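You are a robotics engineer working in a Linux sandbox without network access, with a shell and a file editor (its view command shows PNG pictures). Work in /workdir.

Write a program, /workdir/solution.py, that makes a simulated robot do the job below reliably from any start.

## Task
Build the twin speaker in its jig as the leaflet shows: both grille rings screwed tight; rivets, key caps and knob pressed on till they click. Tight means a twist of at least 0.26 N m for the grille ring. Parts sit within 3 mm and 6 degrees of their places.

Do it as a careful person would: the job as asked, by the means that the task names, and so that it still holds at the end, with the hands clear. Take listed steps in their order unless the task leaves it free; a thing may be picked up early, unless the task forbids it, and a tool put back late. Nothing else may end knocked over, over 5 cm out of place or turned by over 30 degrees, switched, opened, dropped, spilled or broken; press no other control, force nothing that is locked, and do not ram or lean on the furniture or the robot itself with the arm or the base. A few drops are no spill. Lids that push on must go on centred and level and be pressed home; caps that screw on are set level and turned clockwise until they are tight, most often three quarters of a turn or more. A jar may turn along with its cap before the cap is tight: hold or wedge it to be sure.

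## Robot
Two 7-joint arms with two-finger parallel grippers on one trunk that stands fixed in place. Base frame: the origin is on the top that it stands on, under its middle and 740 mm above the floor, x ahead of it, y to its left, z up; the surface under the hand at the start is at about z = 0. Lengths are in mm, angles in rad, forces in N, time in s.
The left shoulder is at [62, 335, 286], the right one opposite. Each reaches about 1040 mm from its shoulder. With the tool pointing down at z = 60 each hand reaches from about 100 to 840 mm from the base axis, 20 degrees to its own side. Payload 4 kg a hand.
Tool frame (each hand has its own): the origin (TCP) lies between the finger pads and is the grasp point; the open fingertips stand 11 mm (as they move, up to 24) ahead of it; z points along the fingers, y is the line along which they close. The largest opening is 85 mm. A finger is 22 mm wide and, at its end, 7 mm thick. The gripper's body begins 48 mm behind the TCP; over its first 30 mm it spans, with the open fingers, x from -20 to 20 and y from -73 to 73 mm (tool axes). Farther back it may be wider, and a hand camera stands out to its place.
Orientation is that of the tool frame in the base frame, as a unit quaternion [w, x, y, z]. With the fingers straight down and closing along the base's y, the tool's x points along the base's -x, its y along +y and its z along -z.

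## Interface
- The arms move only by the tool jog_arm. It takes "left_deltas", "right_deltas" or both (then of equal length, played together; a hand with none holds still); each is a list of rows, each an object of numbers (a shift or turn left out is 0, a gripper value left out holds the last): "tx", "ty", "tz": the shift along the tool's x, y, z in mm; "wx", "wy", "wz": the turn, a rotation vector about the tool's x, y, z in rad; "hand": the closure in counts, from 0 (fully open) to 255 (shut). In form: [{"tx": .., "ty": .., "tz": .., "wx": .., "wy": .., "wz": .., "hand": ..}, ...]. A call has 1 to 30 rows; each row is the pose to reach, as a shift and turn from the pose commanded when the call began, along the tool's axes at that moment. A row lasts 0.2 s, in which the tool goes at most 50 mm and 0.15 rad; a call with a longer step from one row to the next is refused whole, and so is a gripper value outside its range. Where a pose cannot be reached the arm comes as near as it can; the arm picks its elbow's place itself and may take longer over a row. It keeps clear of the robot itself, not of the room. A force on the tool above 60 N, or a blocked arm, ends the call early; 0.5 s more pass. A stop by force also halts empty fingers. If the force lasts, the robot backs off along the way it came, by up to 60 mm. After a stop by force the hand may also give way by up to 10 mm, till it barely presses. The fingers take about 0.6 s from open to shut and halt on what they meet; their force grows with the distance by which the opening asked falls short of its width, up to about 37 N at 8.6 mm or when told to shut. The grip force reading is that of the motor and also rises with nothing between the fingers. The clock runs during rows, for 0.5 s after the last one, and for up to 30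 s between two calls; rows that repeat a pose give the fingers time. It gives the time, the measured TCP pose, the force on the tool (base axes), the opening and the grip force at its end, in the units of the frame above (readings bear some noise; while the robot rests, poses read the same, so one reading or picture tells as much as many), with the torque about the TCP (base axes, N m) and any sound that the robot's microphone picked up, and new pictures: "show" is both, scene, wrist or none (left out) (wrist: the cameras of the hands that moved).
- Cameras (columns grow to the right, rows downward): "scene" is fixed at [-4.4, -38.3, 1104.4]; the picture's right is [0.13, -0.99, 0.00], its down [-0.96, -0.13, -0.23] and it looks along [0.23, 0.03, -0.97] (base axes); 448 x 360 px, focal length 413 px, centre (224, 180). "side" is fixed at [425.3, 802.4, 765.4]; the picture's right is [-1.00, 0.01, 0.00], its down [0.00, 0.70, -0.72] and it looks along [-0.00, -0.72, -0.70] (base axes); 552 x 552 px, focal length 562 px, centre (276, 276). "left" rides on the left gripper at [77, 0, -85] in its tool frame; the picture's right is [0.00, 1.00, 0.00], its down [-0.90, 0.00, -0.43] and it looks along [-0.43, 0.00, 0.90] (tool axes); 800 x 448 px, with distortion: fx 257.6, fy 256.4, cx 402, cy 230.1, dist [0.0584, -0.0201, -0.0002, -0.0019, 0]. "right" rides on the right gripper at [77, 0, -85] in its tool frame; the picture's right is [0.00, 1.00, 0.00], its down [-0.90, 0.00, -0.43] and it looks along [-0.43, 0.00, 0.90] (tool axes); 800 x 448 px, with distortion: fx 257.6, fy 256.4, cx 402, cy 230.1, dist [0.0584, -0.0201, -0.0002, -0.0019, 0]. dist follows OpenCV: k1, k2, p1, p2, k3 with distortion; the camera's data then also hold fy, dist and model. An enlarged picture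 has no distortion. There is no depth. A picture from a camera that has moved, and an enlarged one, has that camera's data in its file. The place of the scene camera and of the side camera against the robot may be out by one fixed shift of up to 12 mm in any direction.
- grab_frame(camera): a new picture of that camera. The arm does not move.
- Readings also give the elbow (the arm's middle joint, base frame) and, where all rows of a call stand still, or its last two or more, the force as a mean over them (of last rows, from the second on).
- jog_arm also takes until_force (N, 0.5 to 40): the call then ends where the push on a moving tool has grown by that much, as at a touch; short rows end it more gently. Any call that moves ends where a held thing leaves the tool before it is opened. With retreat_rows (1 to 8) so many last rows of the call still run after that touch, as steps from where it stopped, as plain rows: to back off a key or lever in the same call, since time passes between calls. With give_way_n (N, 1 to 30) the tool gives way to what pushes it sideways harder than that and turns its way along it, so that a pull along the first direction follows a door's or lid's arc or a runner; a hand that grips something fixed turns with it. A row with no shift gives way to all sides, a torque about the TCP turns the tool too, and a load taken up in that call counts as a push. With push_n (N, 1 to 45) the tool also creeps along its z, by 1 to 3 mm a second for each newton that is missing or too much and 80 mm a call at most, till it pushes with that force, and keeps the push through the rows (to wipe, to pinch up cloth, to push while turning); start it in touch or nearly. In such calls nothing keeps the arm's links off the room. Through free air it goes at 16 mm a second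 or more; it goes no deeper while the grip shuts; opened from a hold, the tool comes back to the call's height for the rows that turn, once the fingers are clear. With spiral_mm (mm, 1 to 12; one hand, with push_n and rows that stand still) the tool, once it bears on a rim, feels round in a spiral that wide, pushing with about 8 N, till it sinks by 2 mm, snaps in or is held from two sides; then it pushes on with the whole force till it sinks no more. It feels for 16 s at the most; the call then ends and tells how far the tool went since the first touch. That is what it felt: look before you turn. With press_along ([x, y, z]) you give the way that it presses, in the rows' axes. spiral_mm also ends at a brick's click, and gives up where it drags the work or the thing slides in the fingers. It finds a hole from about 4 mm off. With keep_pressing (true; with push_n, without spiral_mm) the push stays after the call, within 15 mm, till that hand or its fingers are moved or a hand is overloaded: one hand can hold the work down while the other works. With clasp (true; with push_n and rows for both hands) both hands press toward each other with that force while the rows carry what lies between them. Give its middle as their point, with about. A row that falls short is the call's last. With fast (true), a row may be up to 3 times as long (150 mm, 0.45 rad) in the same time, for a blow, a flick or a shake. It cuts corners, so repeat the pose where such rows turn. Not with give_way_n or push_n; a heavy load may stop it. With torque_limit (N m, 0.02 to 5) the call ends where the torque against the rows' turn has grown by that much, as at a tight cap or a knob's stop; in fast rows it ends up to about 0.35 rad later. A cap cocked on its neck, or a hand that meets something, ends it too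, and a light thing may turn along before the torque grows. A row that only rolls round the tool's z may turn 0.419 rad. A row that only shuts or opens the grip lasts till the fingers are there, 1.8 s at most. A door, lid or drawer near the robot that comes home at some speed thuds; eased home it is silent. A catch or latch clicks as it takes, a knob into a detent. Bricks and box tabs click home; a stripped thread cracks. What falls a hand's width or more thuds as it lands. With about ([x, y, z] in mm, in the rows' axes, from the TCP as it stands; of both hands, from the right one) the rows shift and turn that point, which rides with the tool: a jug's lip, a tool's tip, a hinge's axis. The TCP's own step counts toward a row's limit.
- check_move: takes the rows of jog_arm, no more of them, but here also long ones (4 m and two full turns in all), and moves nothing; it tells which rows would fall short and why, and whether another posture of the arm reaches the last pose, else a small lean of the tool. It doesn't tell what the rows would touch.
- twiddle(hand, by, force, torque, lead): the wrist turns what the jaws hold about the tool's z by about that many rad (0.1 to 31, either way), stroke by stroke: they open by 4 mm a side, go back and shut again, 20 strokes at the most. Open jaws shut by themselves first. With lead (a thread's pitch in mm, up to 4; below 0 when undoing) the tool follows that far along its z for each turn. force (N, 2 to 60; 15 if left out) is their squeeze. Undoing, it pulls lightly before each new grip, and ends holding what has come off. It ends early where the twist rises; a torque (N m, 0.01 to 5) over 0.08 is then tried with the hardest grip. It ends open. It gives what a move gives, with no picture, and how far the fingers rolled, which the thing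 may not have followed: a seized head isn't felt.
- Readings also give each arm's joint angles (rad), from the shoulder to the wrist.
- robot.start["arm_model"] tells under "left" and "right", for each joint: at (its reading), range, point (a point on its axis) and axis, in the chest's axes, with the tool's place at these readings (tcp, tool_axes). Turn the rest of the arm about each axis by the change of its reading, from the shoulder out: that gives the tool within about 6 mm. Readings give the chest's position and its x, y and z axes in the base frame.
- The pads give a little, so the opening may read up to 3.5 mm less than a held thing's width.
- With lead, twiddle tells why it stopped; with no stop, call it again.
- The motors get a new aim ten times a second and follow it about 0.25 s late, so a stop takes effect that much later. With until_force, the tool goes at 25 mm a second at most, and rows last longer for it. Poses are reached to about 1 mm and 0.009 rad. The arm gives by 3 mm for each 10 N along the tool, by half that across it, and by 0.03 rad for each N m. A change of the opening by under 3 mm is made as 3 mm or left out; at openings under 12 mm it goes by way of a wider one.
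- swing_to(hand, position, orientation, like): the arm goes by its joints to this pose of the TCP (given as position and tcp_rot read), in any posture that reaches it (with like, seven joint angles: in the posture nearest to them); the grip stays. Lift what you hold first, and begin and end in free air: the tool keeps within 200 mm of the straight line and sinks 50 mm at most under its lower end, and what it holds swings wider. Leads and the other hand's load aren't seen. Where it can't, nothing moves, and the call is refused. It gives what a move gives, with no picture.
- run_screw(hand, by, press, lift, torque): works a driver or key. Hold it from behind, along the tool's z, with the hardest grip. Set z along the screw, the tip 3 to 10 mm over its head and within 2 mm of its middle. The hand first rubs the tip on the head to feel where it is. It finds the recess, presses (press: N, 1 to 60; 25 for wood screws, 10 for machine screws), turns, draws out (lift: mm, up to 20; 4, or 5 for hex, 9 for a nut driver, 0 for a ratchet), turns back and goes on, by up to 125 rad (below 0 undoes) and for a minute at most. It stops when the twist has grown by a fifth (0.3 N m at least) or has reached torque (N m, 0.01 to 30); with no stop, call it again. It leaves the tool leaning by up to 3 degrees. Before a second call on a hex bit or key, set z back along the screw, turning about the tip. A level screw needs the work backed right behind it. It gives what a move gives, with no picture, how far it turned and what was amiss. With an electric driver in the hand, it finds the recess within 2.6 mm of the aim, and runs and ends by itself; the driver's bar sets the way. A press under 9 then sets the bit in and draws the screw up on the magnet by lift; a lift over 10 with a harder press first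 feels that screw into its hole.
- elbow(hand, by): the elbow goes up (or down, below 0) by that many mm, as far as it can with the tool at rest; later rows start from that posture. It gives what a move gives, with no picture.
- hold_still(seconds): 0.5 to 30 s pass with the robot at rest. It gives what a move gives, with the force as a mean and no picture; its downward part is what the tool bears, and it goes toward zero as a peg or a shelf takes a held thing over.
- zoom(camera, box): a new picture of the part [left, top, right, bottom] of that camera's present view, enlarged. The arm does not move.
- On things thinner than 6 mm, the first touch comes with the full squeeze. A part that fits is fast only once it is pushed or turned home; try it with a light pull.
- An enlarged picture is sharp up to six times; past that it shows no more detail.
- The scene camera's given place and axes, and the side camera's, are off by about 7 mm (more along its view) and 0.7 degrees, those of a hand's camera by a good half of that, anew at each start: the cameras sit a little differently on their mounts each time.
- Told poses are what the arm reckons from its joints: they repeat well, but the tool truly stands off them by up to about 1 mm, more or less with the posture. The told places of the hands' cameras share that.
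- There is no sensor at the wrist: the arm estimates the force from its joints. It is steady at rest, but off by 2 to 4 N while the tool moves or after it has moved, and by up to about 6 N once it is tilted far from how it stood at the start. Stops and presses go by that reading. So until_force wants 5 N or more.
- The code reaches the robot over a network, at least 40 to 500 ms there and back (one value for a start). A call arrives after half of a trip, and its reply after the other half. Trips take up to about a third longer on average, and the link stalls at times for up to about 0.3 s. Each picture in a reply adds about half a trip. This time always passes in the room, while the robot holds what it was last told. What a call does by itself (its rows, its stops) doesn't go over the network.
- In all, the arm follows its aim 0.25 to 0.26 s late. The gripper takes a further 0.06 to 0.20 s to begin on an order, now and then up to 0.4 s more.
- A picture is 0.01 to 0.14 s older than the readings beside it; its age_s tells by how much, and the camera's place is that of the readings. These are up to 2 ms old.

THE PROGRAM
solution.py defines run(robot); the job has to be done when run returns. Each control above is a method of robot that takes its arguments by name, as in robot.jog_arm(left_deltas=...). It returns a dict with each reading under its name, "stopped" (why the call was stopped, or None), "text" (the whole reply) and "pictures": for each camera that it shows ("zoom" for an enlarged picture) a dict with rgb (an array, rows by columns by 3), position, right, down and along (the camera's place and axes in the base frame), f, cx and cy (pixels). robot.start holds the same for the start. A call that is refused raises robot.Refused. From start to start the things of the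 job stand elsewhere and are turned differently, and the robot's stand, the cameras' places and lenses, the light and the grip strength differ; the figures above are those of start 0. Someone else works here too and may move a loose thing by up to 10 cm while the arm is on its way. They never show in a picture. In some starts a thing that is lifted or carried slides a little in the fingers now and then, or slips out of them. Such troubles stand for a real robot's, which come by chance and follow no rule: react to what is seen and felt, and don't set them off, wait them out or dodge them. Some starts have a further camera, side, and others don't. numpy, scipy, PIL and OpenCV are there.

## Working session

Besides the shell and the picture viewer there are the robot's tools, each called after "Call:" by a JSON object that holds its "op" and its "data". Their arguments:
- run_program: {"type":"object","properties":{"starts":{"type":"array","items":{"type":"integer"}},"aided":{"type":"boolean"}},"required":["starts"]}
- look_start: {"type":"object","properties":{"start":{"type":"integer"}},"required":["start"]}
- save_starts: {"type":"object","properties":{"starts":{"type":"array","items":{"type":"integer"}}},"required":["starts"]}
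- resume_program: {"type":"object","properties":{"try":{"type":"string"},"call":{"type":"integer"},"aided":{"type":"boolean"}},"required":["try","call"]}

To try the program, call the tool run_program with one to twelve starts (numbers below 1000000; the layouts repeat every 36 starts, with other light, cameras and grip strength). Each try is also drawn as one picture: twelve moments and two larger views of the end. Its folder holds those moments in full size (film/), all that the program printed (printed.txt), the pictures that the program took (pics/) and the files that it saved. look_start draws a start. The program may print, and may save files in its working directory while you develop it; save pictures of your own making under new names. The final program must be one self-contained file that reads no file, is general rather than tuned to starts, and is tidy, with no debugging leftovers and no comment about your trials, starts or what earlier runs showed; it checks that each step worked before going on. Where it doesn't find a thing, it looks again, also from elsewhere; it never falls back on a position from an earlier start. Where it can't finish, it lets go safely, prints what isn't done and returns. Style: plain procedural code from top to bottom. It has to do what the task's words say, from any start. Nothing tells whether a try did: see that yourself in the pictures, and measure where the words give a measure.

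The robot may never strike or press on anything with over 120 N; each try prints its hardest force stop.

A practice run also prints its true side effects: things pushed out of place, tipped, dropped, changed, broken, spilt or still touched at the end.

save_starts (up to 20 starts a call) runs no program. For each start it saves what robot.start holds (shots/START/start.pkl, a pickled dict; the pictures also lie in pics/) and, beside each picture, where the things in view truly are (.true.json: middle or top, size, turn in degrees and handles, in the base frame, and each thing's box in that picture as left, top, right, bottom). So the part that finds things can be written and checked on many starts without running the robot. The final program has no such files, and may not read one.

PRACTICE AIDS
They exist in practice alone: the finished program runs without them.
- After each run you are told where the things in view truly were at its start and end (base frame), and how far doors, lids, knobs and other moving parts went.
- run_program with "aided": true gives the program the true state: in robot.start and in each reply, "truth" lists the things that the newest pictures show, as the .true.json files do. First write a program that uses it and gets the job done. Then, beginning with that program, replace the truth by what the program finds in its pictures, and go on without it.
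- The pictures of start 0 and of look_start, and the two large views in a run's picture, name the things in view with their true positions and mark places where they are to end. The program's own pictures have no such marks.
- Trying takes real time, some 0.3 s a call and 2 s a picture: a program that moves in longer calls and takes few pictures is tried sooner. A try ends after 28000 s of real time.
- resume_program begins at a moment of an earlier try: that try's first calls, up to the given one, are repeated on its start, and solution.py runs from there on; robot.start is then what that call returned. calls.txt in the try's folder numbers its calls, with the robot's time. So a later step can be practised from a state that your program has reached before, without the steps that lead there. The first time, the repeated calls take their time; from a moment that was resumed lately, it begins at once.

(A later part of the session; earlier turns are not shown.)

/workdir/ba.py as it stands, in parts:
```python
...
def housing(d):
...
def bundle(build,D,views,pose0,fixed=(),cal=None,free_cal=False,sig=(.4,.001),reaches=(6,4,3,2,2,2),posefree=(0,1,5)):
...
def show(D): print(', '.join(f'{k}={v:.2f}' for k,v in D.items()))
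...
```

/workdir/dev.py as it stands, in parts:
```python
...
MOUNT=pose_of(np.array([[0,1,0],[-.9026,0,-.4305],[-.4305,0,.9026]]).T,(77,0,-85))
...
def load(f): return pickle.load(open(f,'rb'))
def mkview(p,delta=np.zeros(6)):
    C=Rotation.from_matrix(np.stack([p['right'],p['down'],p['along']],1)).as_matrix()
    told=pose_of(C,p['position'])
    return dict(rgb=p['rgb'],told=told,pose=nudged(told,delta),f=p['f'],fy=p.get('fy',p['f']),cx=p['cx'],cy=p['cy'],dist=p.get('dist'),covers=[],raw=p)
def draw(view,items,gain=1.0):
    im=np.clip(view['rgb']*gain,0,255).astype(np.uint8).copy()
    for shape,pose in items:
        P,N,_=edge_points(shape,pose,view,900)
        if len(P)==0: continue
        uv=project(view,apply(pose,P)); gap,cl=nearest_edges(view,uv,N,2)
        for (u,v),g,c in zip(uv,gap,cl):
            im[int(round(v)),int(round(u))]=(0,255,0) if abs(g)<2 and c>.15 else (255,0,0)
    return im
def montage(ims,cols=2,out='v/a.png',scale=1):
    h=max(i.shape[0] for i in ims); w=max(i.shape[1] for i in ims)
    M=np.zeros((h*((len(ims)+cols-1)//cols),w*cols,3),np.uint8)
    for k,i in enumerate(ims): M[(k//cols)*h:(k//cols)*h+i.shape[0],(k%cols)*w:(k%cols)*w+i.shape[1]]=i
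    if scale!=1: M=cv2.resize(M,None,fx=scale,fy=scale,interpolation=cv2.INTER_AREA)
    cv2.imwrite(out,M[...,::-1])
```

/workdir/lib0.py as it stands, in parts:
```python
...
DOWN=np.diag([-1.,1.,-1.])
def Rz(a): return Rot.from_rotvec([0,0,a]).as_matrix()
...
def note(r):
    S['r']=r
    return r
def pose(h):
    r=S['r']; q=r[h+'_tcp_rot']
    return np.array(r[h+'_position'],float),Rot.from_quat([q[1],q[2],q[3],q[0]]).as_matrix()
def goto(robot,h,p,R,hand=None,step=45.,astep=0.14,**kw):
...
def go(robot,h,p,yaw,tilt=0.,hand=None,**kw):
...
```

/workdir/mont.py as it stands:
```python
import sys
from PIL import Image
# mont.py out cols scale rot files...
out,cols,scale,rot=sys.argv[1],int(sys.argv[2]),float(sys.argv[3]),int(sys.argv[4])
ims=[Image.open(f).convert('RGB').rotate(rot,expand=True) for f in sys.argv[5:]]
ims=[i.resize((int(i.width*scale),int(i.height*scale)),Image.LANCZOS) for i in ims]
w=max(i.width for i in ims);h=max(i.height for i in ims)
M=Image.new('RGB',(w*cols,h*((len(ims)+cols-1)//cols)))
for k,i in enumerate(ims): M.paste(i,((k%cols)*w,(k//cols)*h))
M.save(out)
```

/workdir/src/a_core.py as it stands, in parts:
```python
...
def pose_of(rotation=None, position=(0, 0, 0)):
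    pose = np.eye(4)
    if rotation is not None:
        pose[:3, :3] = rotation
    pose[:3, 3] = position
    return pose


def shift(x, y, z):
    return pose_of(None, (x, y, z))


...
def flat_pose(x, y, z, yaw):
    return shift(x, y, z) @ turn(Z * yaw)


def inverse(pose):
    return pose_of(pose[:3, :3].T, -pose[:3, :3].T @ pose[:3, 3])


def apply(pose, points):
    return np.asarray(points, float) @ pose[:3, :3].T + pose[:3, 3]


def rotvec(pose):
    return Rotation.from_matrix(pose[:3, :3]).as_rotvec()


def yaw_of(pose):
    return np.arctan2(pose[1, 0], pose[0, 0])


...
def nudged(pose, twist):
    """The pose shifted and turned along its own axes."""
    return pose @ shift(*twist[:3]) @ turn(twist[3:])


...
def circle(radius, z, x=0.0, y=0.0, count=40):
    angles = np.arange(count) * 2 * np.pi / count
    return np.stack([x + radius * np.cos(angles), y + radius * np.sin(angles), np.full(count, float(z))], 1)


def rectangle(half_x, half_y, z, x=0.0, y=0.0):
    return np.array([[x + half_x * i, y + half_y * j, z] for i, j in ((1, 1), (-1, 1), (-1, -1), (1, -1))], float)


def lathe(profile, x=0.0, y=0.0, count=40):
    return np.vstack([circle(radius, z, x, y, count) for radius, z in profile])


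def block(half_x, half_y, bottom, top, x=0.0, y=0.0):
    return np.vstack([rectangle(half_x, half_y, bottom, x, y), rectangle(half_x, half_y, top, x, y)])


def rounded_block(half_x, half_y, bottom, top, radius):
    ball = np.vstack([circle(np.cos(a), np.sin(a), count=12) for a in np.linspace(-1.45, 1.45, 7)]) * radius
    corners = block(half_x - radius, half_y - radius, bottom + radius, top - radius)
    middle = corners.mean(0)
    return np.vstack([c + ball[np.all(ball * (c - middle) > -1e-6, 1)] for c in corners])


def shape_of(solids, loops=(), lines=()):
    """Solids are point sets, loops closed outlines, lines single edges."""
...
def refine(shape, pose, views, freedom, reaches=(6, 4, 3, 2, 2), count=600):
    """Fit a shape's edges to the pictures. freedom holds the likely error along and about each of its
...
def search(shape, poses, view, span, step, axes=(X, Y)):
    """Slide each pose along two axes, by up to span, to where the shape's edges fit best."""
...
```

```bash
cd /workdir; R=runs/007_start0; python3 mont.py v/a.png 2 1 0 $R/{f_left0,f_right200,o0,o150,ho_r,ho_s}.png
```

```text
(no output)
```

View /workdir/v/a.png

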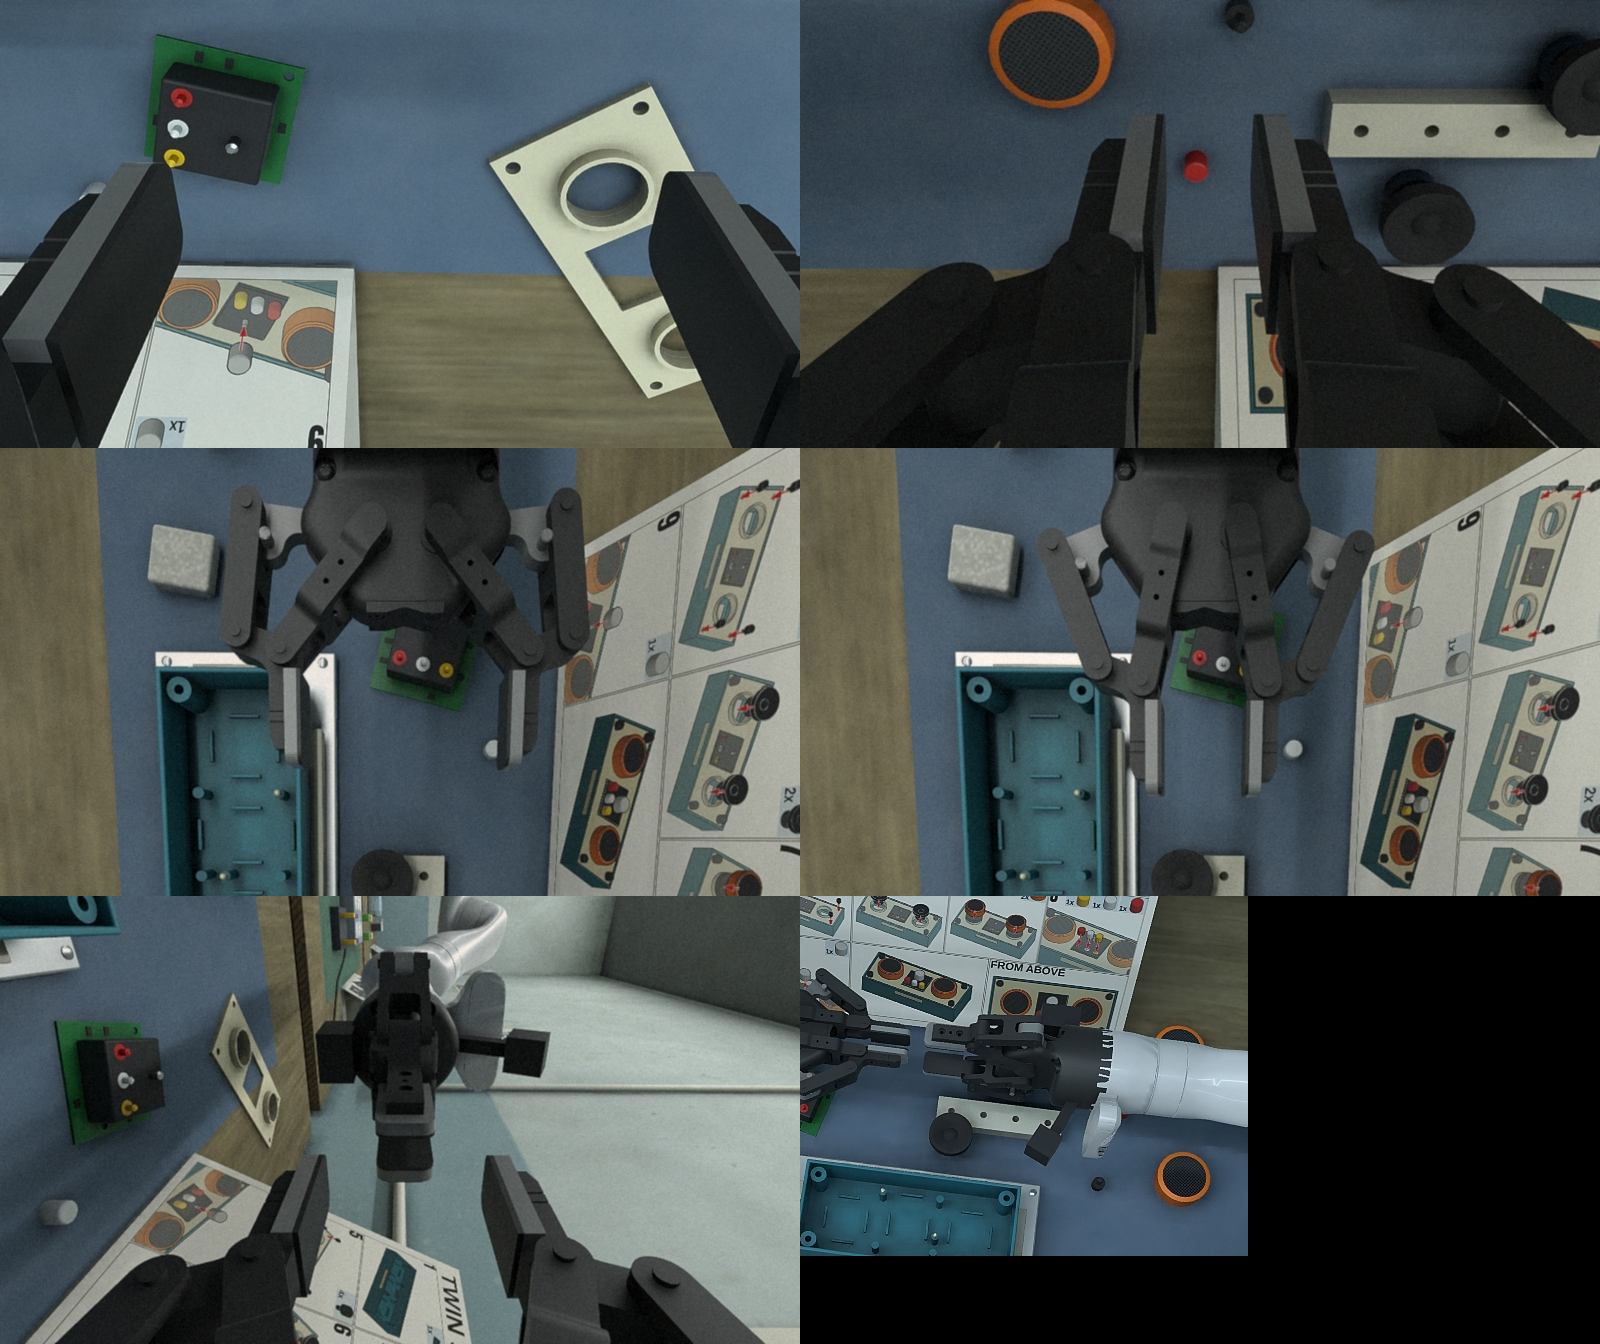

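```bash
cd /workdir; cat > ba3.py <<'E'
from ba import *
def tipz(w): return 11+np.sqrt(57.5**2-(w/2-5.7)**2)-44.1
def fingers(d,w):
    so=[];lo=[];li=[]
    tip=tipz(w)+d['dz']; hw=d['hw']; r=d['r']; rz=d['rz']
    a=np.linspace(0,np.pi/2,6)
    side=np.stack([hw-r+r*np.cos(a),tip-rz+rz*np.sin(a)],1)
    prof=np.vstack([[[hw,tip-d['len']]],side,(side*[-1,1])[::-1],[[-hw,tip-d['len']]]])+[d['dx'],0]
    for s in(1,-1):
        L=lambda t:np.stack([prof[:,0],np.full(len(prof),s*(w/2+t)+d['dy']),prof[:,1]],1)
        so.append(np.vstack([L(d['t0']),L(d['t2'])]))
        li+=[L(d['t1'])[:7],L(d['t2'])[:7],np.array([L(d['t1'])[0],L(d['t2'])[0]])]
    return shape_of(so,lo,li)
F=dict(dz=0,hw=11,r=5,rz=8,len=37.5,t0=0,t1=1.3,t2=6.6,dx=0,dy=0)
if __name__=='__main__':
  for h,c0 in(('left',[-2.31,-.57,3.64,-.0023,-.0087,-.0151]),('right',[-2.37,1.2,-1.59,.0133,.00155,-.0056])):
    ims=[]
    for c in(0,100,200):
        v=mkview(load(f'runs/007_start0/f_{h}{c}.pkl')); w=v['raw']['width']; v['told']=MOUNT; v['pose']=nudged(MOUNT,np.array(c0))
        sh=fingers(F,w); p=search(sh,[np.eye(4)],v,4,.5); p,q=refine(sh,p,[v],[2,2,2,0,0,0]); print(h,c,p[:3,3],q)
        D,p,tw,tot=bundle(lambda d:fingers(d,w),F,[v],p,fixed=('dz','dx','dy','hw','t0'),cal={'left':np.array(c0),'right':np.array(c0)},sig=(1e-5,1e-7),posefree=(0,1,2),reaches=(6,4,3,3,2,2,2))
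        show(D); print(p[:3,3],tot)
        ims.append(draw(v,[(fingers(D,w),p)],2))
    if h=='left': keep=ims[:2]
  montage(keep+ims[:2])
E
python3 ba3.py
```

```text
left 0 [1.1  0.14 0.08] 0.6678765880217786
dz=0.00, hw=11.00, r=3.97, rz=10.19, len=37.41, t0=0.00, t1=1.45, t2=6.49, dx=0.00, dy=0.00
[ 1.21  0.13 -0.14] [np.float64(0.6764705882352942)]
left 100 [ 0.95  0.12 -0.29] 0.6819727891156463
dz=0.00, hw=11.00, r=4.64, rz=9.74, len=37.19, t0=0.00, t1=1.50, t2=6.57, dx=0.00, dy=0.00
[ 1.    0.11 -0.72] [np.float64(0.6883116883116883)]
left 200 [ 0.95  0.11 -3.12] 0.7762711864406779
dz=0.00, hw=11.00, r=3.52, rz=6.45, len=37.43, t0=0.00, t1=1.54, t2=6.60, dx=0.00, dy=0.00
[ 0.92  0.11 -4.36] [np.float64(0.8334721065778518)]
right 0 [-0.42  0.07  0.34] 0.8141891891891891
dz=0.00, hw=11.00, r=4.36, rz=5.40, len=37.43, t0=0.00, t1=1.44, t2=6.53, dx=0.00, dy=0.00
[-0.37  0.06  0.22] [np.float64(0.8571428571428571)]
right 100 [-0.14  0.01  0.06] 0.7661016949152543
dz=0.00, hw=11.00, r=3.97, rz=6.25, len=37.29, t0=0.00, t1=1.40, t2=6.46, dx=0.00, dy=0.00
[ 0.07 -0.01 -0.33] [np.float64(0.8051724137931034)]
right 200 [ 0.25 -0.03 -0.45] 0.7326565143824028
dz=0.00, hw=11.00, r=4.40, rz=6.88, len=37.31, t0=0.00, t1=1.38, t2=6.36, dx=0.00, dy=0.00
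[ 1.2  -0.07 -1.71] [np.float64(0.7403936269915652)]
```

View /workdir/v/a.png

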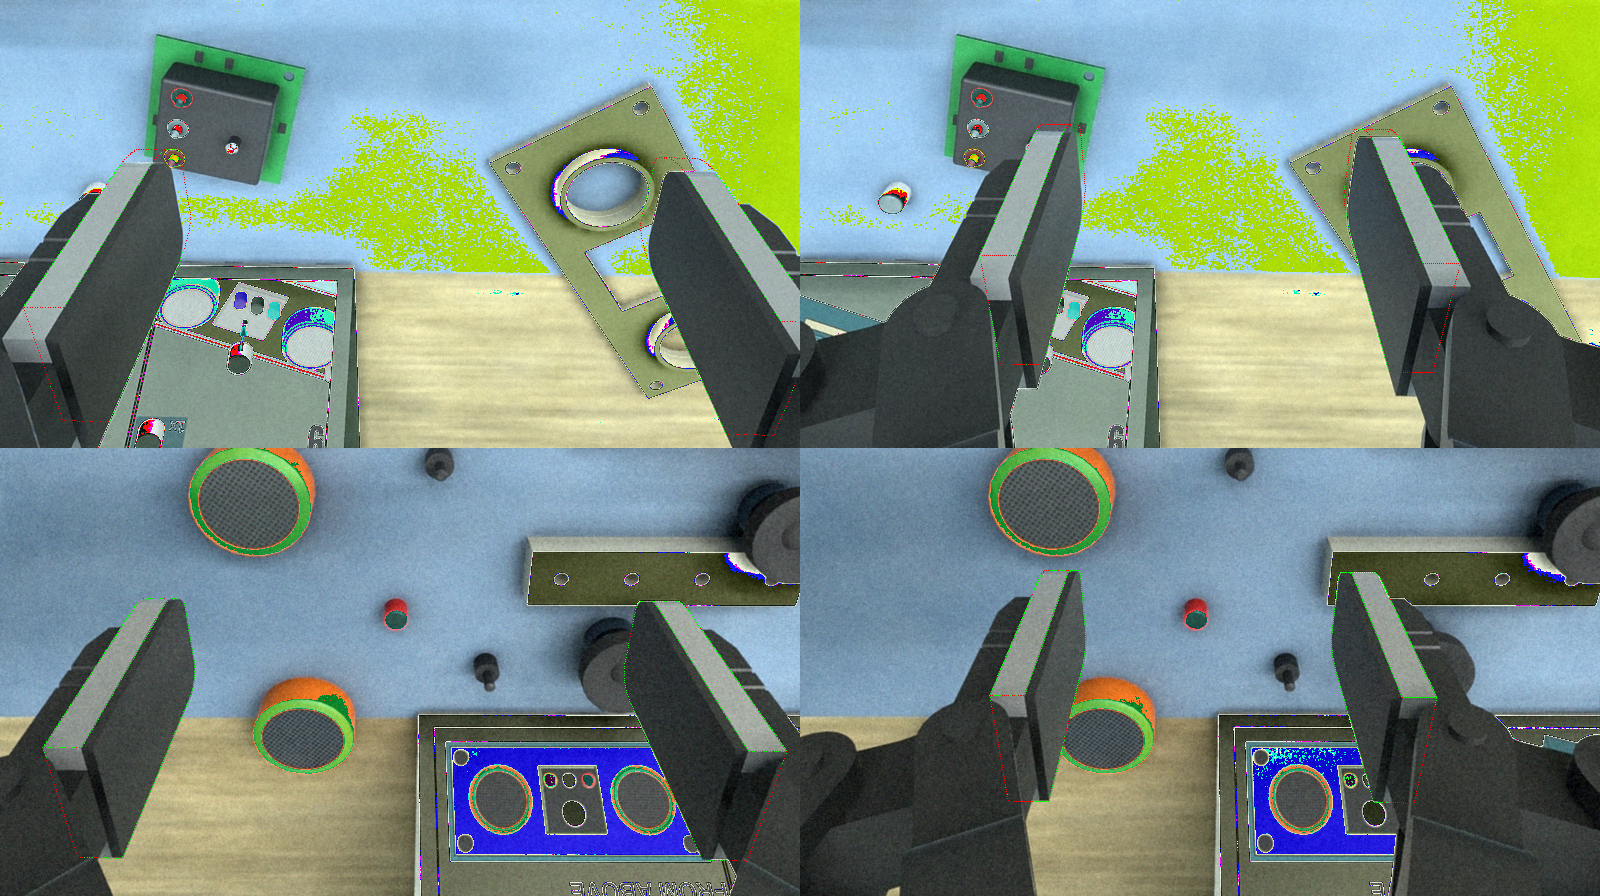

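```bash
cd /workdir; sed -i "s/np.clip(view\['rgb'\]\*gain/np.clip(view['rgb']*float(gain)/" dev.py; cat >> dev.py <<'E'
def toolview(f,cal):
    p=load(f); v=mkview(p); v['told']=pose_of(p['tool'][1],p['tool'][0])@MOUNT; v['pose']=nudged(v['told'],cal[p['hand']]); return v
E
cat > ba4.py <<'E'
from ba import *
from ba3 import fingers,F
D,H,cal=load('ba1.pkl')
for k in D: D[k]*=101/104.03
for k in('top','floor','bz','pz','nz','rz'): D[k]+=3.2
D.update(rt=1,rz=15.5)
F.update(r=4.2,rz=6,len=37.4,t1=1.44,t2=6.53)
sh=housing(D); K=block(40,100,20,50); views=[]
for h in cal:
    vs=[toolview(f,cal) for f in sorted(glob.glob(f'runs/006_start0/h_{h}*.pkl'))]; seen=[]
    for v in vs:
        p=search(sh,[H],v,8,1); p,q=refine(sh,p,[v],[5,5,5,.01,.01,.01],(8,6,6,4,4,3,2,2)); seen.append(inverse(v['pose'])@p)
    r=least_squares(lambda x:np.concatenate([(apply(nudged(v['told'],x[:6])@s,K)-apply(nudged(H,x[6:]),K)).ravel() for v,s in zip(vs,seen)]),np.zeros(12),loss='soft_l1',f_scale=.3)
    print(h,r.x[:3],r.x[3:6]*1e3,r.x[6:9],r.x[9:]*1e3,r.fun.std().round(3)); cal[h]=r.x[:6]; views+=vs
    for c in(0,100,200):
        v=mkview(load(f'runs/007_start0/f_{h}{c}.pkl')); w=v['raw']['width']; v['pose']=nudged(MOUNT,cal[h])
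        s=fingers(F,w); p=search(s,[shift(0,0,z) for z in range(-5,6)],v,4,.5); p,q=refine(s,p,[v],[2,2,2,0,0,0]); print('   ',c,p[:3,3],q)
        p,q=refine(s,p,[v],[2,2,2,.01,.01,.01]); print('      ',p[:3,3],rotvec(p)*1e3)
        if c==0: dz=p[2,3]
    cal[h][:3]-=MOUNT[:3,:3].T@(Z*dz)
for v in views: v['pose']=nudged(v['told'],cal[v['raw']['hand']])
D,H,tw,tot=bundle(housing,D,views,H,cal=cal,fixed=('by',),posefree=(0,1,5),reaches=(4,3,2,2,2))
show(D); print(H[:3,3],tw[:12].mean(0),tw[12:].mean(0)); print(cal)
pickle.dump((D,H,cal),open('ba4.pkl','wb'))
E
python3 ba4.py
cat > ba5.py <<'E'
from ba import *
_,H,cal=load('ba4.pkl')
def panel(d):
    hx,hy,t=d['hx'],d['hy'],d['t']
    so=[block(hx,hy,0,t)]; lo=[rectangle(hx,hy,t),rectangle(d['wx'],d['wy'],t,d['wox'],d['woy'])]
    for s in(1,-1):
        so.append(lathe([(d['co'],t),(d['co'],d['cz'])],0,s*d['cy'])); lo+=[circle(d['co'],d['cz'],0,s*d['cy']),circle(d['ci'],d['cz'],0,s*d['cy'])]
        lo+=[circle(d['hr'],t,i*d['bx'],s*d['by'],24) for i in(1,-1)]
    return shape_of(so,lo)
def board(d):
    t,z=d['t'],d['z']
    so=[block(d['hx'],d['hy'],0,t),rounded_block(d['mx'],d['my'],t-2,z,d['mr'])+[d['mo'],0,0]]
    lo=[rectangle(d['hx'],d['hy'],t),circle(d['hr'],t,d['px'],d['py'],20),circle(d['hr'],t,d['qx'],d['qy'],20)]
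    for j in(-1,0,1):
        lo.append(circle(d['dr'],z+.1,d['kx'],j*d['ky'],24)); so.append(lathe([(d['sr'],z),(d['sr'],d['sz']-1.2),(d['sr']-1,d['sz'])],d['kx'],j*d['ky'],16))
    so.append(lathe([(d['nr'],z),(d['nr'],d['nz']-1.5),(d['nr']-1.3,d['nz'])],d['nx'],0,16)); lo.append(circle(d['nr']-1.3,d['nz'],d['nx'],0,16))
    return shape_of(so,lo)
rb=lambda d:shape_of([rounded_block(d['hx'],d['hy'],0,d['z'],d['r'])])
ring=lambda d:shape_of([lathe([(d['r'],0),(d['r'],d['z1']),(d['r2'],d['z'])])],[circle(d['r'],d['z1']),circle(d['r3'],d['z'])])
rivet=lambda d:shape_of([lathe([(d['r']-1,0),(d['r'],1),(d['r'],d['z1'])]),lathe([(d['p'],d['z1']),(d['p'],d['z']-1.5),(d['p']-1.3,d['z'])])],[circle(d['r'],d['z1'])])
driver=lambda d:shape_of([lathe([(d['m'],0),(d['m'],d['z0'])]),lathe([(d['c0'],d['z0']),(d['c1'],d['z1'])]),lathe([(d['r'],d['z1']),(d['r'],d['z'])])],[circle(d['r'],d['z'])])
cyl=lambda d:shape_of([lathe([(d['r'],0),(d['r'],d['z']-d['e']),(d['r']-.3*d['e'],d['z']-.3*d['e']),(d['r']-d['e'],d['z'])])],[circle(d['r']-.3*d['e'],d['z']-.3*d['e'])])
strip=lambda d:shape_of([block(d['hx'],d['hy'],0,d['z'])],[rectangle(d['hx'],d['hy'],d['z'])]+[circle(d['r'],d['z'],0,j*d['p'],20) for j in(-1.5,-.5,.5,1.5)])
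J=[('panel',panel,dict(hx=45.5,hy=110.5,t=3,wx=28.5,wy=27.5,wox=0,woy=0,co=24,ci=20.5,cz=13,cy=68,hr=4,bx=36,by=101),(546,370,32-90),'panel*',()),
('board',board,dict(hx=37,hy=37,t=2,z=20,mx=26.5,my=26,mr=2,mo=0,hr=2.8,px=30,py=31,qx=-12,qy=-31,dr=5,kx=-15,ky=18,sr=2,sz=26,nr=3,nz=29,nx=12),(450,133,-14+90),'board*',('mr',)),
('batt',rb,dict(hx=34,hy=19,z=19,r=6),(297,313,-171+90),'batt*',()),('pad',rb,dict(hx=23,hy=20,z=16,r=3),(294,420,-179+90),'pad*',()),
('ring',ring,dict(r=29,z1=17,r2=26,r3=24,z=20),(406,-303,0),'ring*',('r2',)),('rivet',rivet,dict(r=7,z1=11,p=3,z=23),(390,-213,0),'rivet*',()),
('driver',driver,dict(m=15,z0=11,c0=13,c1=19,z1=26,r=24,z=33),(500,-112,0),'driver*_1',()),('knob',cyl,dict(r=11,z=17,e=1.5),(290,-345,0),'knob*',('e',)),('cap',cyl,dict(r=6.5,z=12,e=1.5),(244,-188,0),'cap*',('e',)),
('strip',strip,dict(hx=17,hy=70,z=14,r=3.5,p=36),(452,-95,0),'driver*_0',())]
ims=[]
for n,b,d,(x,y,a),g,fx in J:
    vs=[toolview(f,cal) for f in sorted(glob.glob(f'runs/006_start0/{g}.pkl'))]
    p=search(b(d),[flat_pose(x,y,0,np.radians(a))],vs[0 if n!='knob' else 2],30 if n in('knob','strip') else 4,1)
    d,p,tw,tot=bundle(b,d,vs,p,cal=cal,fixed=fx,sig=(.25,.0007),posefree=(0,1,5),reaches=(12,10,8,6,6,4,4,3,2,2,2))
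    print(n,p[:3,3],np.degrees(yaw_of(p)).round(1),np.array(tot)); show(d)
    im=draw(vs[1 if n!='panel' else 0],[(b(d),p)],1.5); ims.append(im[24:424,200:600] if n not in('panel','strip') else cv2.resize(im,(400,224)))
montage(ims,4)
E
python3 ba5.py
```

```text
left [-2.04 -0.77  6.93] [ -1.44 -10.55 -11.92] [-0.23 -0.2   0.99] [-0.3   0.21  1.02] 0.255
    0 [-0.01  0.02 -1.52] 0.9854166666666667
       [ 0.01  0.09 -1.51] [0.39 0.87 2.71]
    100 [-0.1   0.06 -1.3 ] 0.8549747048903878
       [-0.09  0.09 -1.33] [0.14 2.55 3.37]
    200 [ 0.08  0.08 -1.51] 0.831081081081081
       [ 0.06  0.07 -1.51] [0.75 2.26 2.48]
right [-2.39  1.42 -2.89] [13.61  1.52 -4.54] [-0.75 -0.51  0.37] [-0.38  0.66  3.26] 0.252
    0 [ 0.01 -0.03 -0.95] 0.863406408094435
       [ 0.03 -0.06 -0.96] [-0.6   1.76 -1.47]
    100 [ 0.34 -0.07 -1.44] 0.8084745762711865
       [ 0.34 -0.08 -1.47] [-0.64  0.1  -1.34]
    200 [ 0.96 -0.1  -2.21] 0.733446519524618
       [ 0.95 -0.09 -2.26] [-0.1  -0.64 -2.62]
hx=49.70, hy=114.68, top=53.32, wall=3.57, floor=11.67, br=8.56, bz=47.92, bx=36.00, by=101.00, hr=3.32, px=30.03, py=31.01, qx=-12.04, pr=3.94, pz=34.96, nr=2.05, nz=42.21, rt=1.11, rl=11.94, rz=14.43, r1=90.46, r2=45.32, r3=21.65, r4=36.45, r5=25.35
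[309.87 -10.25   0.  ] [ 0.01  0.01  0.06  0.    0.   -0.  ] [-0.02  0.03  0.04 -0.   -0.    0.  ]
{'left': array([-2.04, -1.43,  8.29, -0.  , -0.01, -0.01]), 'right': array([-2.39,  1.01, -2.02,  0.01,  0.  , -0.  ])}
panel [546.27 370.66  -0.  ] -58.0 [0.81 0.79 0.86 0.82]
hx=44.84, hy=109.15, t=6.73, wx=28.18, wy=27.20, wox=-0.03, woy=-0.08, co=22.73, ci=21.25, cz=12.99, cy=66.74, hr=3.89, bx=35.63, by=100.00
board [450.43 133.3    0.  ] 75.9 [0.98 0.98 0.98 0.97]
hx=37.00, hy=37.00, t=1.62, z=20.92, mx=26.87, my=25.97, mr=2.00, mo=0.01, hr=2.77, px=30.08, py=31.10, qx=-11.93, qy=-30.96, dr=5.08, kx=-15.95, ky=18.00, sr=2.17, sz=27.03, nr=3.07, nz=28.93, nx=12.03
batt [296.73 312.72   0.  ] -81.4 [0.95 0.99 1.  ]
hx=34.03, hy=19.00, z=19.10, r=7.07
pad [294.69 419.46  -0.  ] -89.3 [0.99 0.99 1.  ]
hx=22.99, hy=20.02, z=15.86, r=2.94
ring [ 405.82 -303.27    0.  ] -0.8 [0.98 1.   0.99]
r=29.00, z1=17.90, r2=26.00, r3=23.96, z=19.59
rivet [ 389.13 -213.13    0.  ] -1.4 [0.92 0.92 0.9 ]
r=7.00, z1=10.57, p=2.98, z=22.82
driver [ 498.94 -112.36   -0.  ] 0.9 [0.79 0.92 0.95]
m=15.22, z0=12.38, c0=14.67, c1=18.97, z1=23.49, r=23.99, z=32.21
knob [ 281.76 -333.89    0.  ] -1.9 [0.78 0.81 0.84]
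r=10.93, z=16.74, e=1.50
cap [ 243.96 -188.84    0.  ] 2.1 [0.91 0.84 0.87]
r=6.66, z=11.73, e=1.50
strip [448.81 -95.13  -0.  ] 0.0 [0.91 0.94 0.9 ]
hx=16.11, hy=70.18, z=15.55, r=3.64, p=36.06
```

View /workdir/v/a.png

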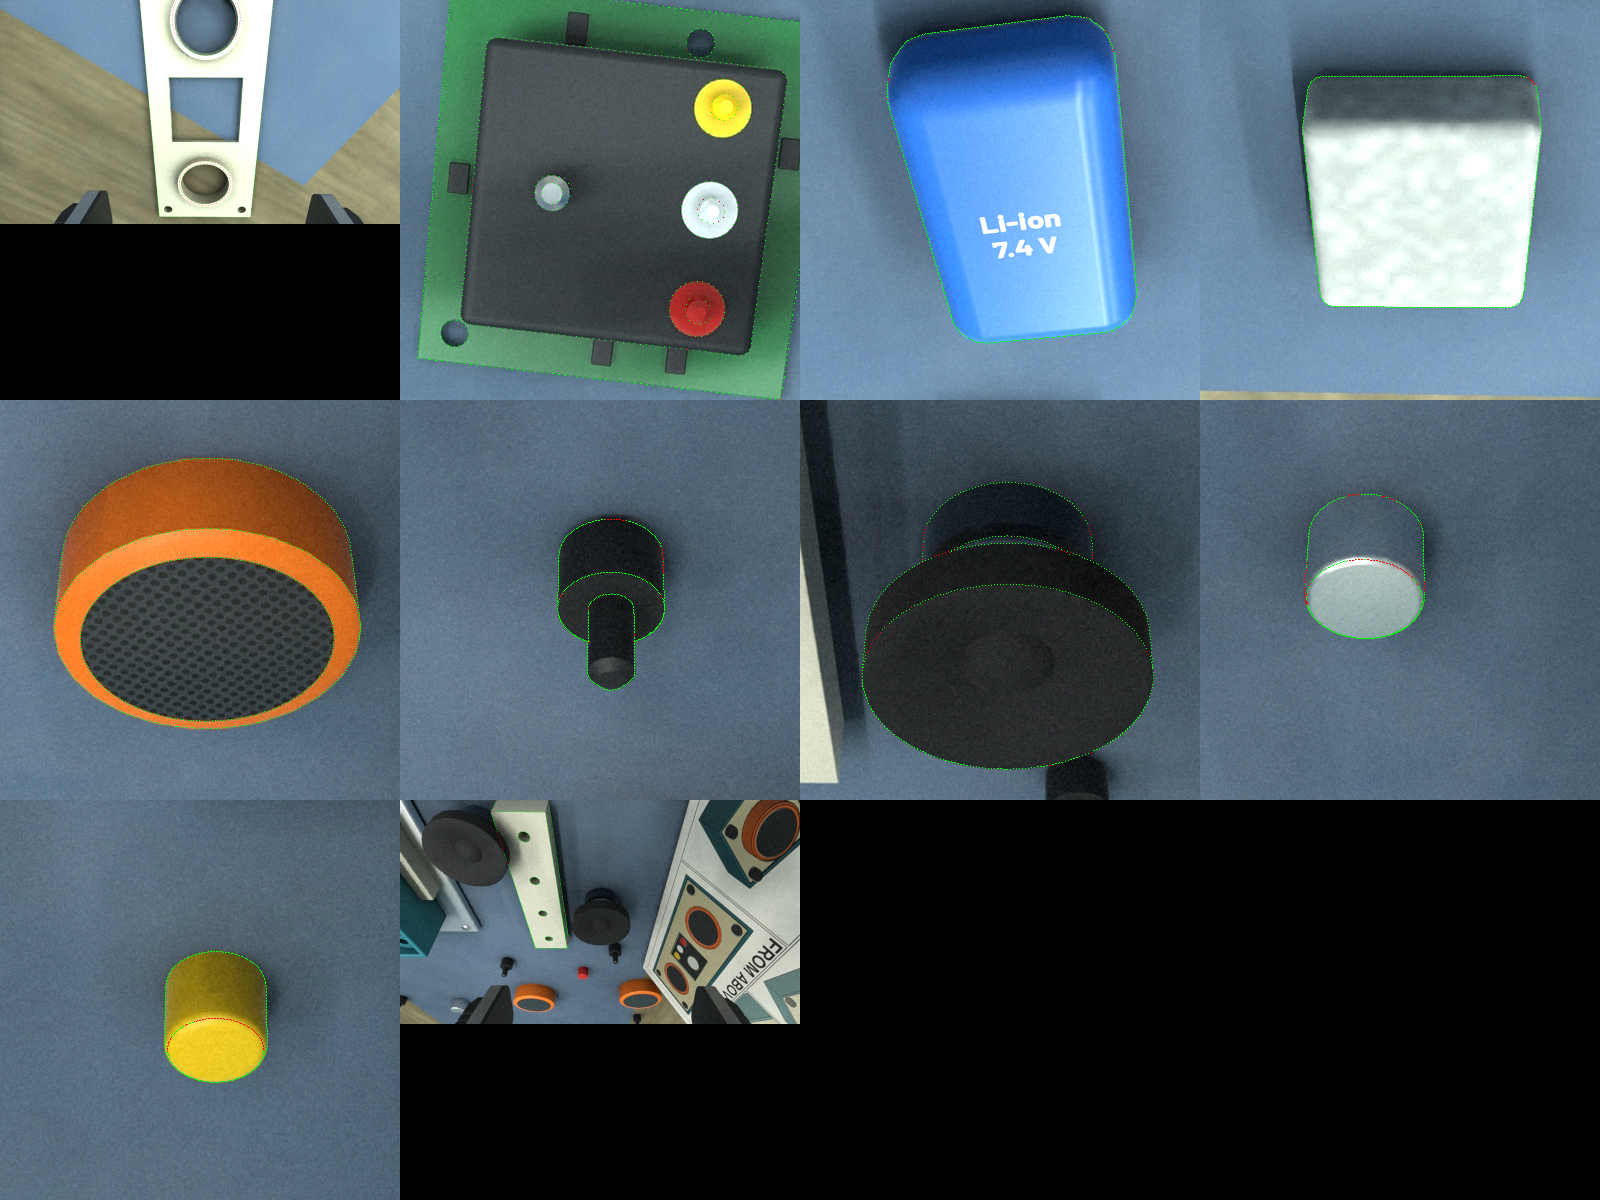

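```bash
cd /workdir
cat > t2.py <<'E'
from ba import *
exec(open('ba5.py').read().split('J=[')[0].split('\n',1)[1])
vs=[toolview(f,cal) for f in sorted(glob.glob('runs/006_start0/panel*.pkl'))]
for t,co,ci in((4,25,21.5),(3.5,24,20.5)):
    d=dict(hx=45.4,hy=110.4,t=t,wx=28.5,wy=27.5,wox=0,woy=0,co=co,ci=ci,cz=13,cy=68,hr=4,bx=36,by=101)
    d,p,tw,tot=bundle(panel,d,vs,flat_pose(546.27,370.66,0,np.radians(-58)),cal=cal,sig=(.25,.0007),reaches=(4,3,3,2,2,2)); show(d); print(np.array(tot))
import json
im=np.full((760,1300,3),255,np.uint8); P=lambda x,y:(int(650-y),int(720-x))
col={'battery pack':(255,0,0),'felt pad':(150,150,150),'amplifier board':(0,150,0),'front panel':(0,200,200),'speaker driver':(80,0,80),'grille ring':(0,120,255),'push rivet':(0,0,0)}
near=[];gaps=[]
for i in range(36):
    seen={}
    for f in glob.glob(f'shots/{i}/pics/*.true.json'):
        for t in json.load(open(f))['things']: seen[(t['name'],tuple(t['centre']))]=t
    for t in seen.values():
        x,y,z=t['centre']; c=col.get(t['name'],(0,0,255))
        if t['name']=='front panel': cv2.polylines(im,[np.array([P(*q[:2]) for q in apply(flat_pose(x,y,0,np.radians(t['yaw'])),rectangle(110,45,0))])],True,c,1)
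        else: cv2.circle(im,P(x,y),int(t['size'][0]/2),c,2 if t['tilt']in(0,180) else -1)
        near.append((round(float(np.hypot(x-60,abs(y)-330))),i,t['name'],x,y))
        for u in seen.values():
            if u is not t and 'panel' not in u['name']+t['name'] and t['centre']<u['centre']: gaps.append((round(float(np.hypot(x-u['centre'][0],y-u['centre'][1])-t['size'][1]/2-u['size'][1]/2)),i,t['name'],u['name']))
for s in(1,-1): cv2.circle(im,P(60,s*330),46,(0,0,0),3); cv2.circle(im,P(60,s*330),240,(0,0,0),1)
cv2.circle(im,P(0,0),50,(0,0,0),3); cv2.rectangle(im,P(360,105),P(260,-125),(120,120,0),3)
cv2.imwrite('v/a.png',im); print(sorted(near)[:14]); print(sorted(gaps)[:8])
E
python3 t2.py
```

```text
hx=44.87, hy=109.20, t=6.63, wx=28.19, wy=27.21, wox=-0.04, woy=-0.09, co=24.74, ci=21.15, cz=14.14, cy=66.70, hr=3.89, bx=35.64, by=100.04
[0.87 0.84 0.82 0.87]
hx=45.57, hy=110.96, t=3.45, wx=28.60, wy=27.61, wox=-0.08, woy=-0.11, co=23.94, ci=20.65, cz=12.97, cy=67.62, hr=3.95, bx=36.21, by=101.63
[0.81 0.83 0.55 0.79]
[(101, 30, 'felt pad', 160.0, 317.0), (102, 31, 'push rivet', 53.0, -228.0), (102, 34, 'battery pack', 162.0, 326.0), (103, 6, 'felt pad', 163.0, 334.0), (106, 28, 'felt pad', 166.0, 323.0), (106, 35, 'felt pad', 166.0, 337.0), (107, 21, 'battery pack', 164.0, 354.0), (110, 4, 'felt pad', 151.0, 392.0), (112, 33, 'felt pad', 130.0, 243.0), (113, 10, 'battery pack', 157.0, 387.0), (113, 17, 'speaker driver', 144.0, -254.0), (114, 14, 'battery pack', 165.0, 374.0), (117, 9, 'felt pad', 157.0, 264.0), (118, 12, 'push rivet', 124.0, -231.0)]
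[(5, 25, 'push rivet', 'white key cap'), (14, 33, 'push rivet', 'push rivet'), (15, 12, 'push rivet', 'amplifier board'), (18, 10, 'push rivet', 'grille ring'), (18, 29, 'push rivet', 'battery pack'), (19, 35, 'battery pack', 'felt pad'), (20, 1, 'push rivet', 'yellow key cap'), (21, 6, 'speaker driver', 'speaker driver')]
```

View /workdir/v/a.png

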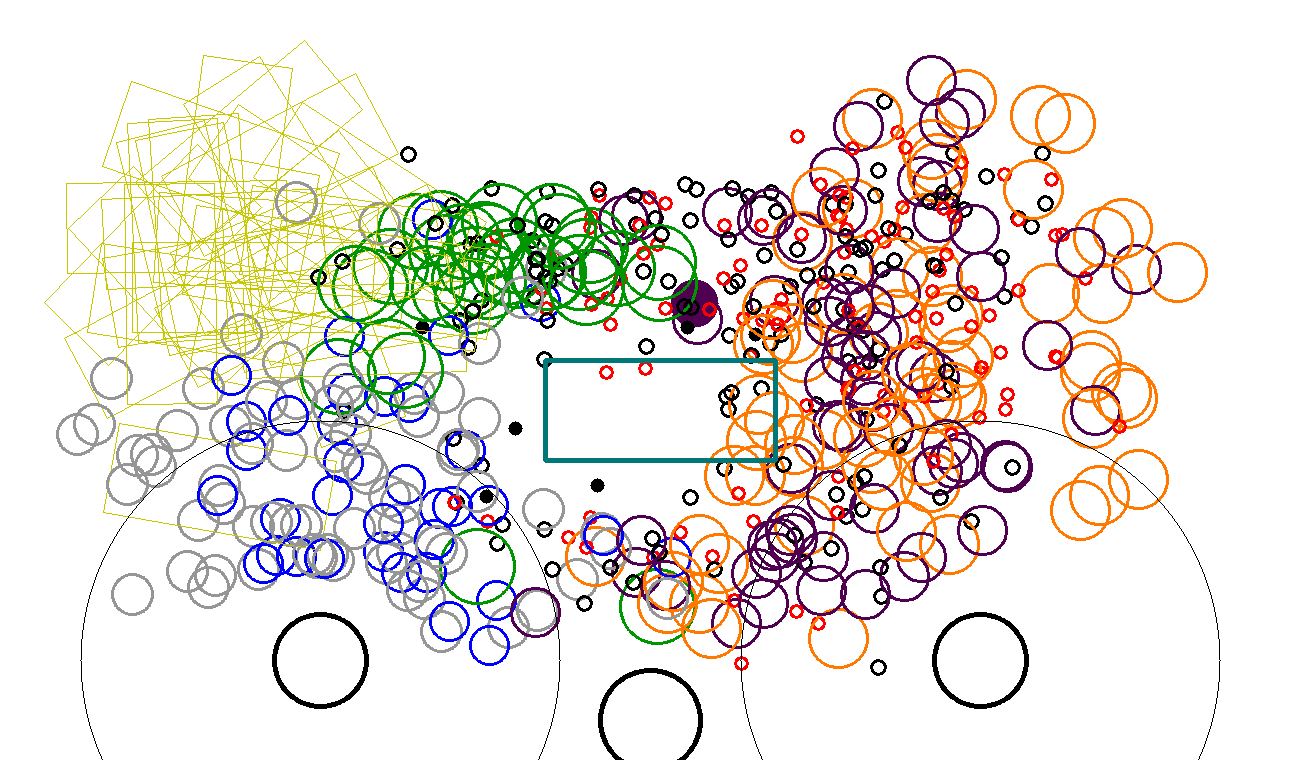

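```bash
cd /workdir; cat > t3.py <<'E'
from ba import *
D,H,cal=load('ba4.pkl')
sh=housing(D); out=[]
for i in range(36):
    d=load(f'shots/{i}/start.pkl'); best=None
    for c in('scene','side'):
        v=mkview(d['pictures'][c]); hsv=cv2.cvtColor(v['rgb'],cv2.COLOR_RGB2HSV)
        m=((hsv[...,0]>82)&(hsv[...,0]<102)&(hsv[...,1]>130)).astype(np.uint8)
        m=cv2.morphologyEx(m,cv2.MORPH_CLOSE,np.ones((5,5)))
        n,l,st,ce=cv2.connectedComponentsWithStats(m)
        if n<2: continue
        k=1+st[1:,4].argmax(); r=v['pose'][:3,:3]@[(ce[k,0]-v['cx'])/v['f'],(ce[k,1]-v['cy'])/v['f'],1]; p=v['pose'][:3,3]+r*(35-v['pose'][2,3])/r[2]
        q=search(sh,[flat_pose(p[0],p[1],0,a) for a in np.radians(np.arange(-15,16,3))],v,30,3); q,s=refine(sh,q,[v],[5,5,0,0,0,.05],(3,2,2))
        if best is None or s>best[0]: best=(s,q)
    out.append([i,*best[1][:2,3],np.degrees(yaw_of(best[1])),best[0]*100])
print(np.round(out).astype(int).tolist())
ims=[cv2.resize(load(f'shots/{i}/start.pkl')['pictures'][c]['rgb'],None,fx=k,fy=k,interpolation=cv2.INTER_CUBIC) for i,c,k in((18,'scene',1.75),(13,'scene',1.75),(0,'side',1.14),(12,'scene',1.75))]
montage(ims)
E
python3 t3.py
cat lib0.py > solution.py; cat >> solution.py <<'E'
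def rows_to(h,poses):
    p0,R0=pose(h); rows=[]
    for p,R in poses:
        rows.append(dict(zip(['tx','ty','tz','wx','wy','wz'],map(float,np.r_[R0.T@(np.array(p)-p0),Rot.from_matrix(R0.T@R).as_rotvec()]))))
    return rows
def run(robot):
    note(robot.start)
    def chk(h,poses):
        t=time.time(); r=robot.check_move(**{h+'_deltas':rows_to(h,poses)}); print(h,poses[-1][0],list(r.keys())[2:5],r['stopped'],r['text'][:420],round(time.time()-t,2))
    chk('left',[([400,200,150],DOWN),([400,200,30],DOWN)])
    chk('left',[([160,317,250],Rz(1.5)@DOWN),([160,317,100],Rz(1.5)@DOWN),([160,317,30],Rz(1.5)@DOWN)])
    chk('left',[([400,0,250],Rz(-1.5)@DOWN),([400,0,250],Rz(-2.5)@DOWN)])
    go(robot,'left',[300,620,300],1.57)
    chk('right',[([160,317,250],Rz(-1.)@DOWN),([160,317,30],Rz(-1.)@DOWN)])
    chk('right',[([200,250,250],Rz(-1.)@DOWN),([200,250,30],Rz(-1.)@DOWN)])
    chk('right',[([90,150,250],Rz(-1.6)@DOWN),([90,150,30],Rz(-1.6)@DOWN)])
    chk('right',[([80,-10,250],Rz(-3.14)@DOWN),([80,-10,30],Rz(-3.14)@DOWN)])
    for i in range(5):
        r=goto(robot,'right',[400,-200,150],DOWN); p,R=pose('right'); print(np.round(p-[400,-200,150],2),r['right_tcp_rot'])
    for d in (.3,.3,.3,-.3,-.3,-.3,1,-1):
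        r=note(robot.jog_arm(right_deltas=[{'ty':d,'tx':d,'wz':d/100}])); print(d,r['right_position'],r['right_tcp_rot'])
E
```

```text
[[0, 312, -19, 0, 82], [1, 310, 88, 0, 73], [2, 290, 79, 0, 81], [3, 273, -19, 0, 73], [4, 297, 52, 0, 86], [5, 328, 76, 1, 80], [6, 311, 81, 0, 66], [7, 319, 88, 0, 81], [8, 306, 40, 0, 73], [9, 318, -4, 0, 70], [10, 320, 90, 0, 71], [11, 317, 97, 0, 78], [12, 301, -32, 0, 66], [13, 269, -67, 0, 75], [14, 310, -16, 0, 76], [15, 315, 45, 0, 71], [16, 262, 65, 0, 76], [17, 302, 83, 0, 68], [18, 308, -24, 0, 72], [19, 316, 89, 0, 75], [20, 318, -48, 0, 80], [21, 306, 84, -1, 79], [22, 266, 88, 0, 71], [23, 309, 85, 0, 83], [24, 316, -9, 0, 84], [25, 319, -17, 0, 82], [26, 313, -11, 0, 73], [27, 309, -64, 1, 71], [28, 313, -26, 0, 72], [29, 311, -8, 0, 75], [30, 323, -33, 1, 71], [31, 315, -22, 0, 81], [32, 307, 95, 0, 77], [33, 309, 86, 0, 79], [34, 318, 146, 1, 69], [35, 321, 5, 0, 79]]
```

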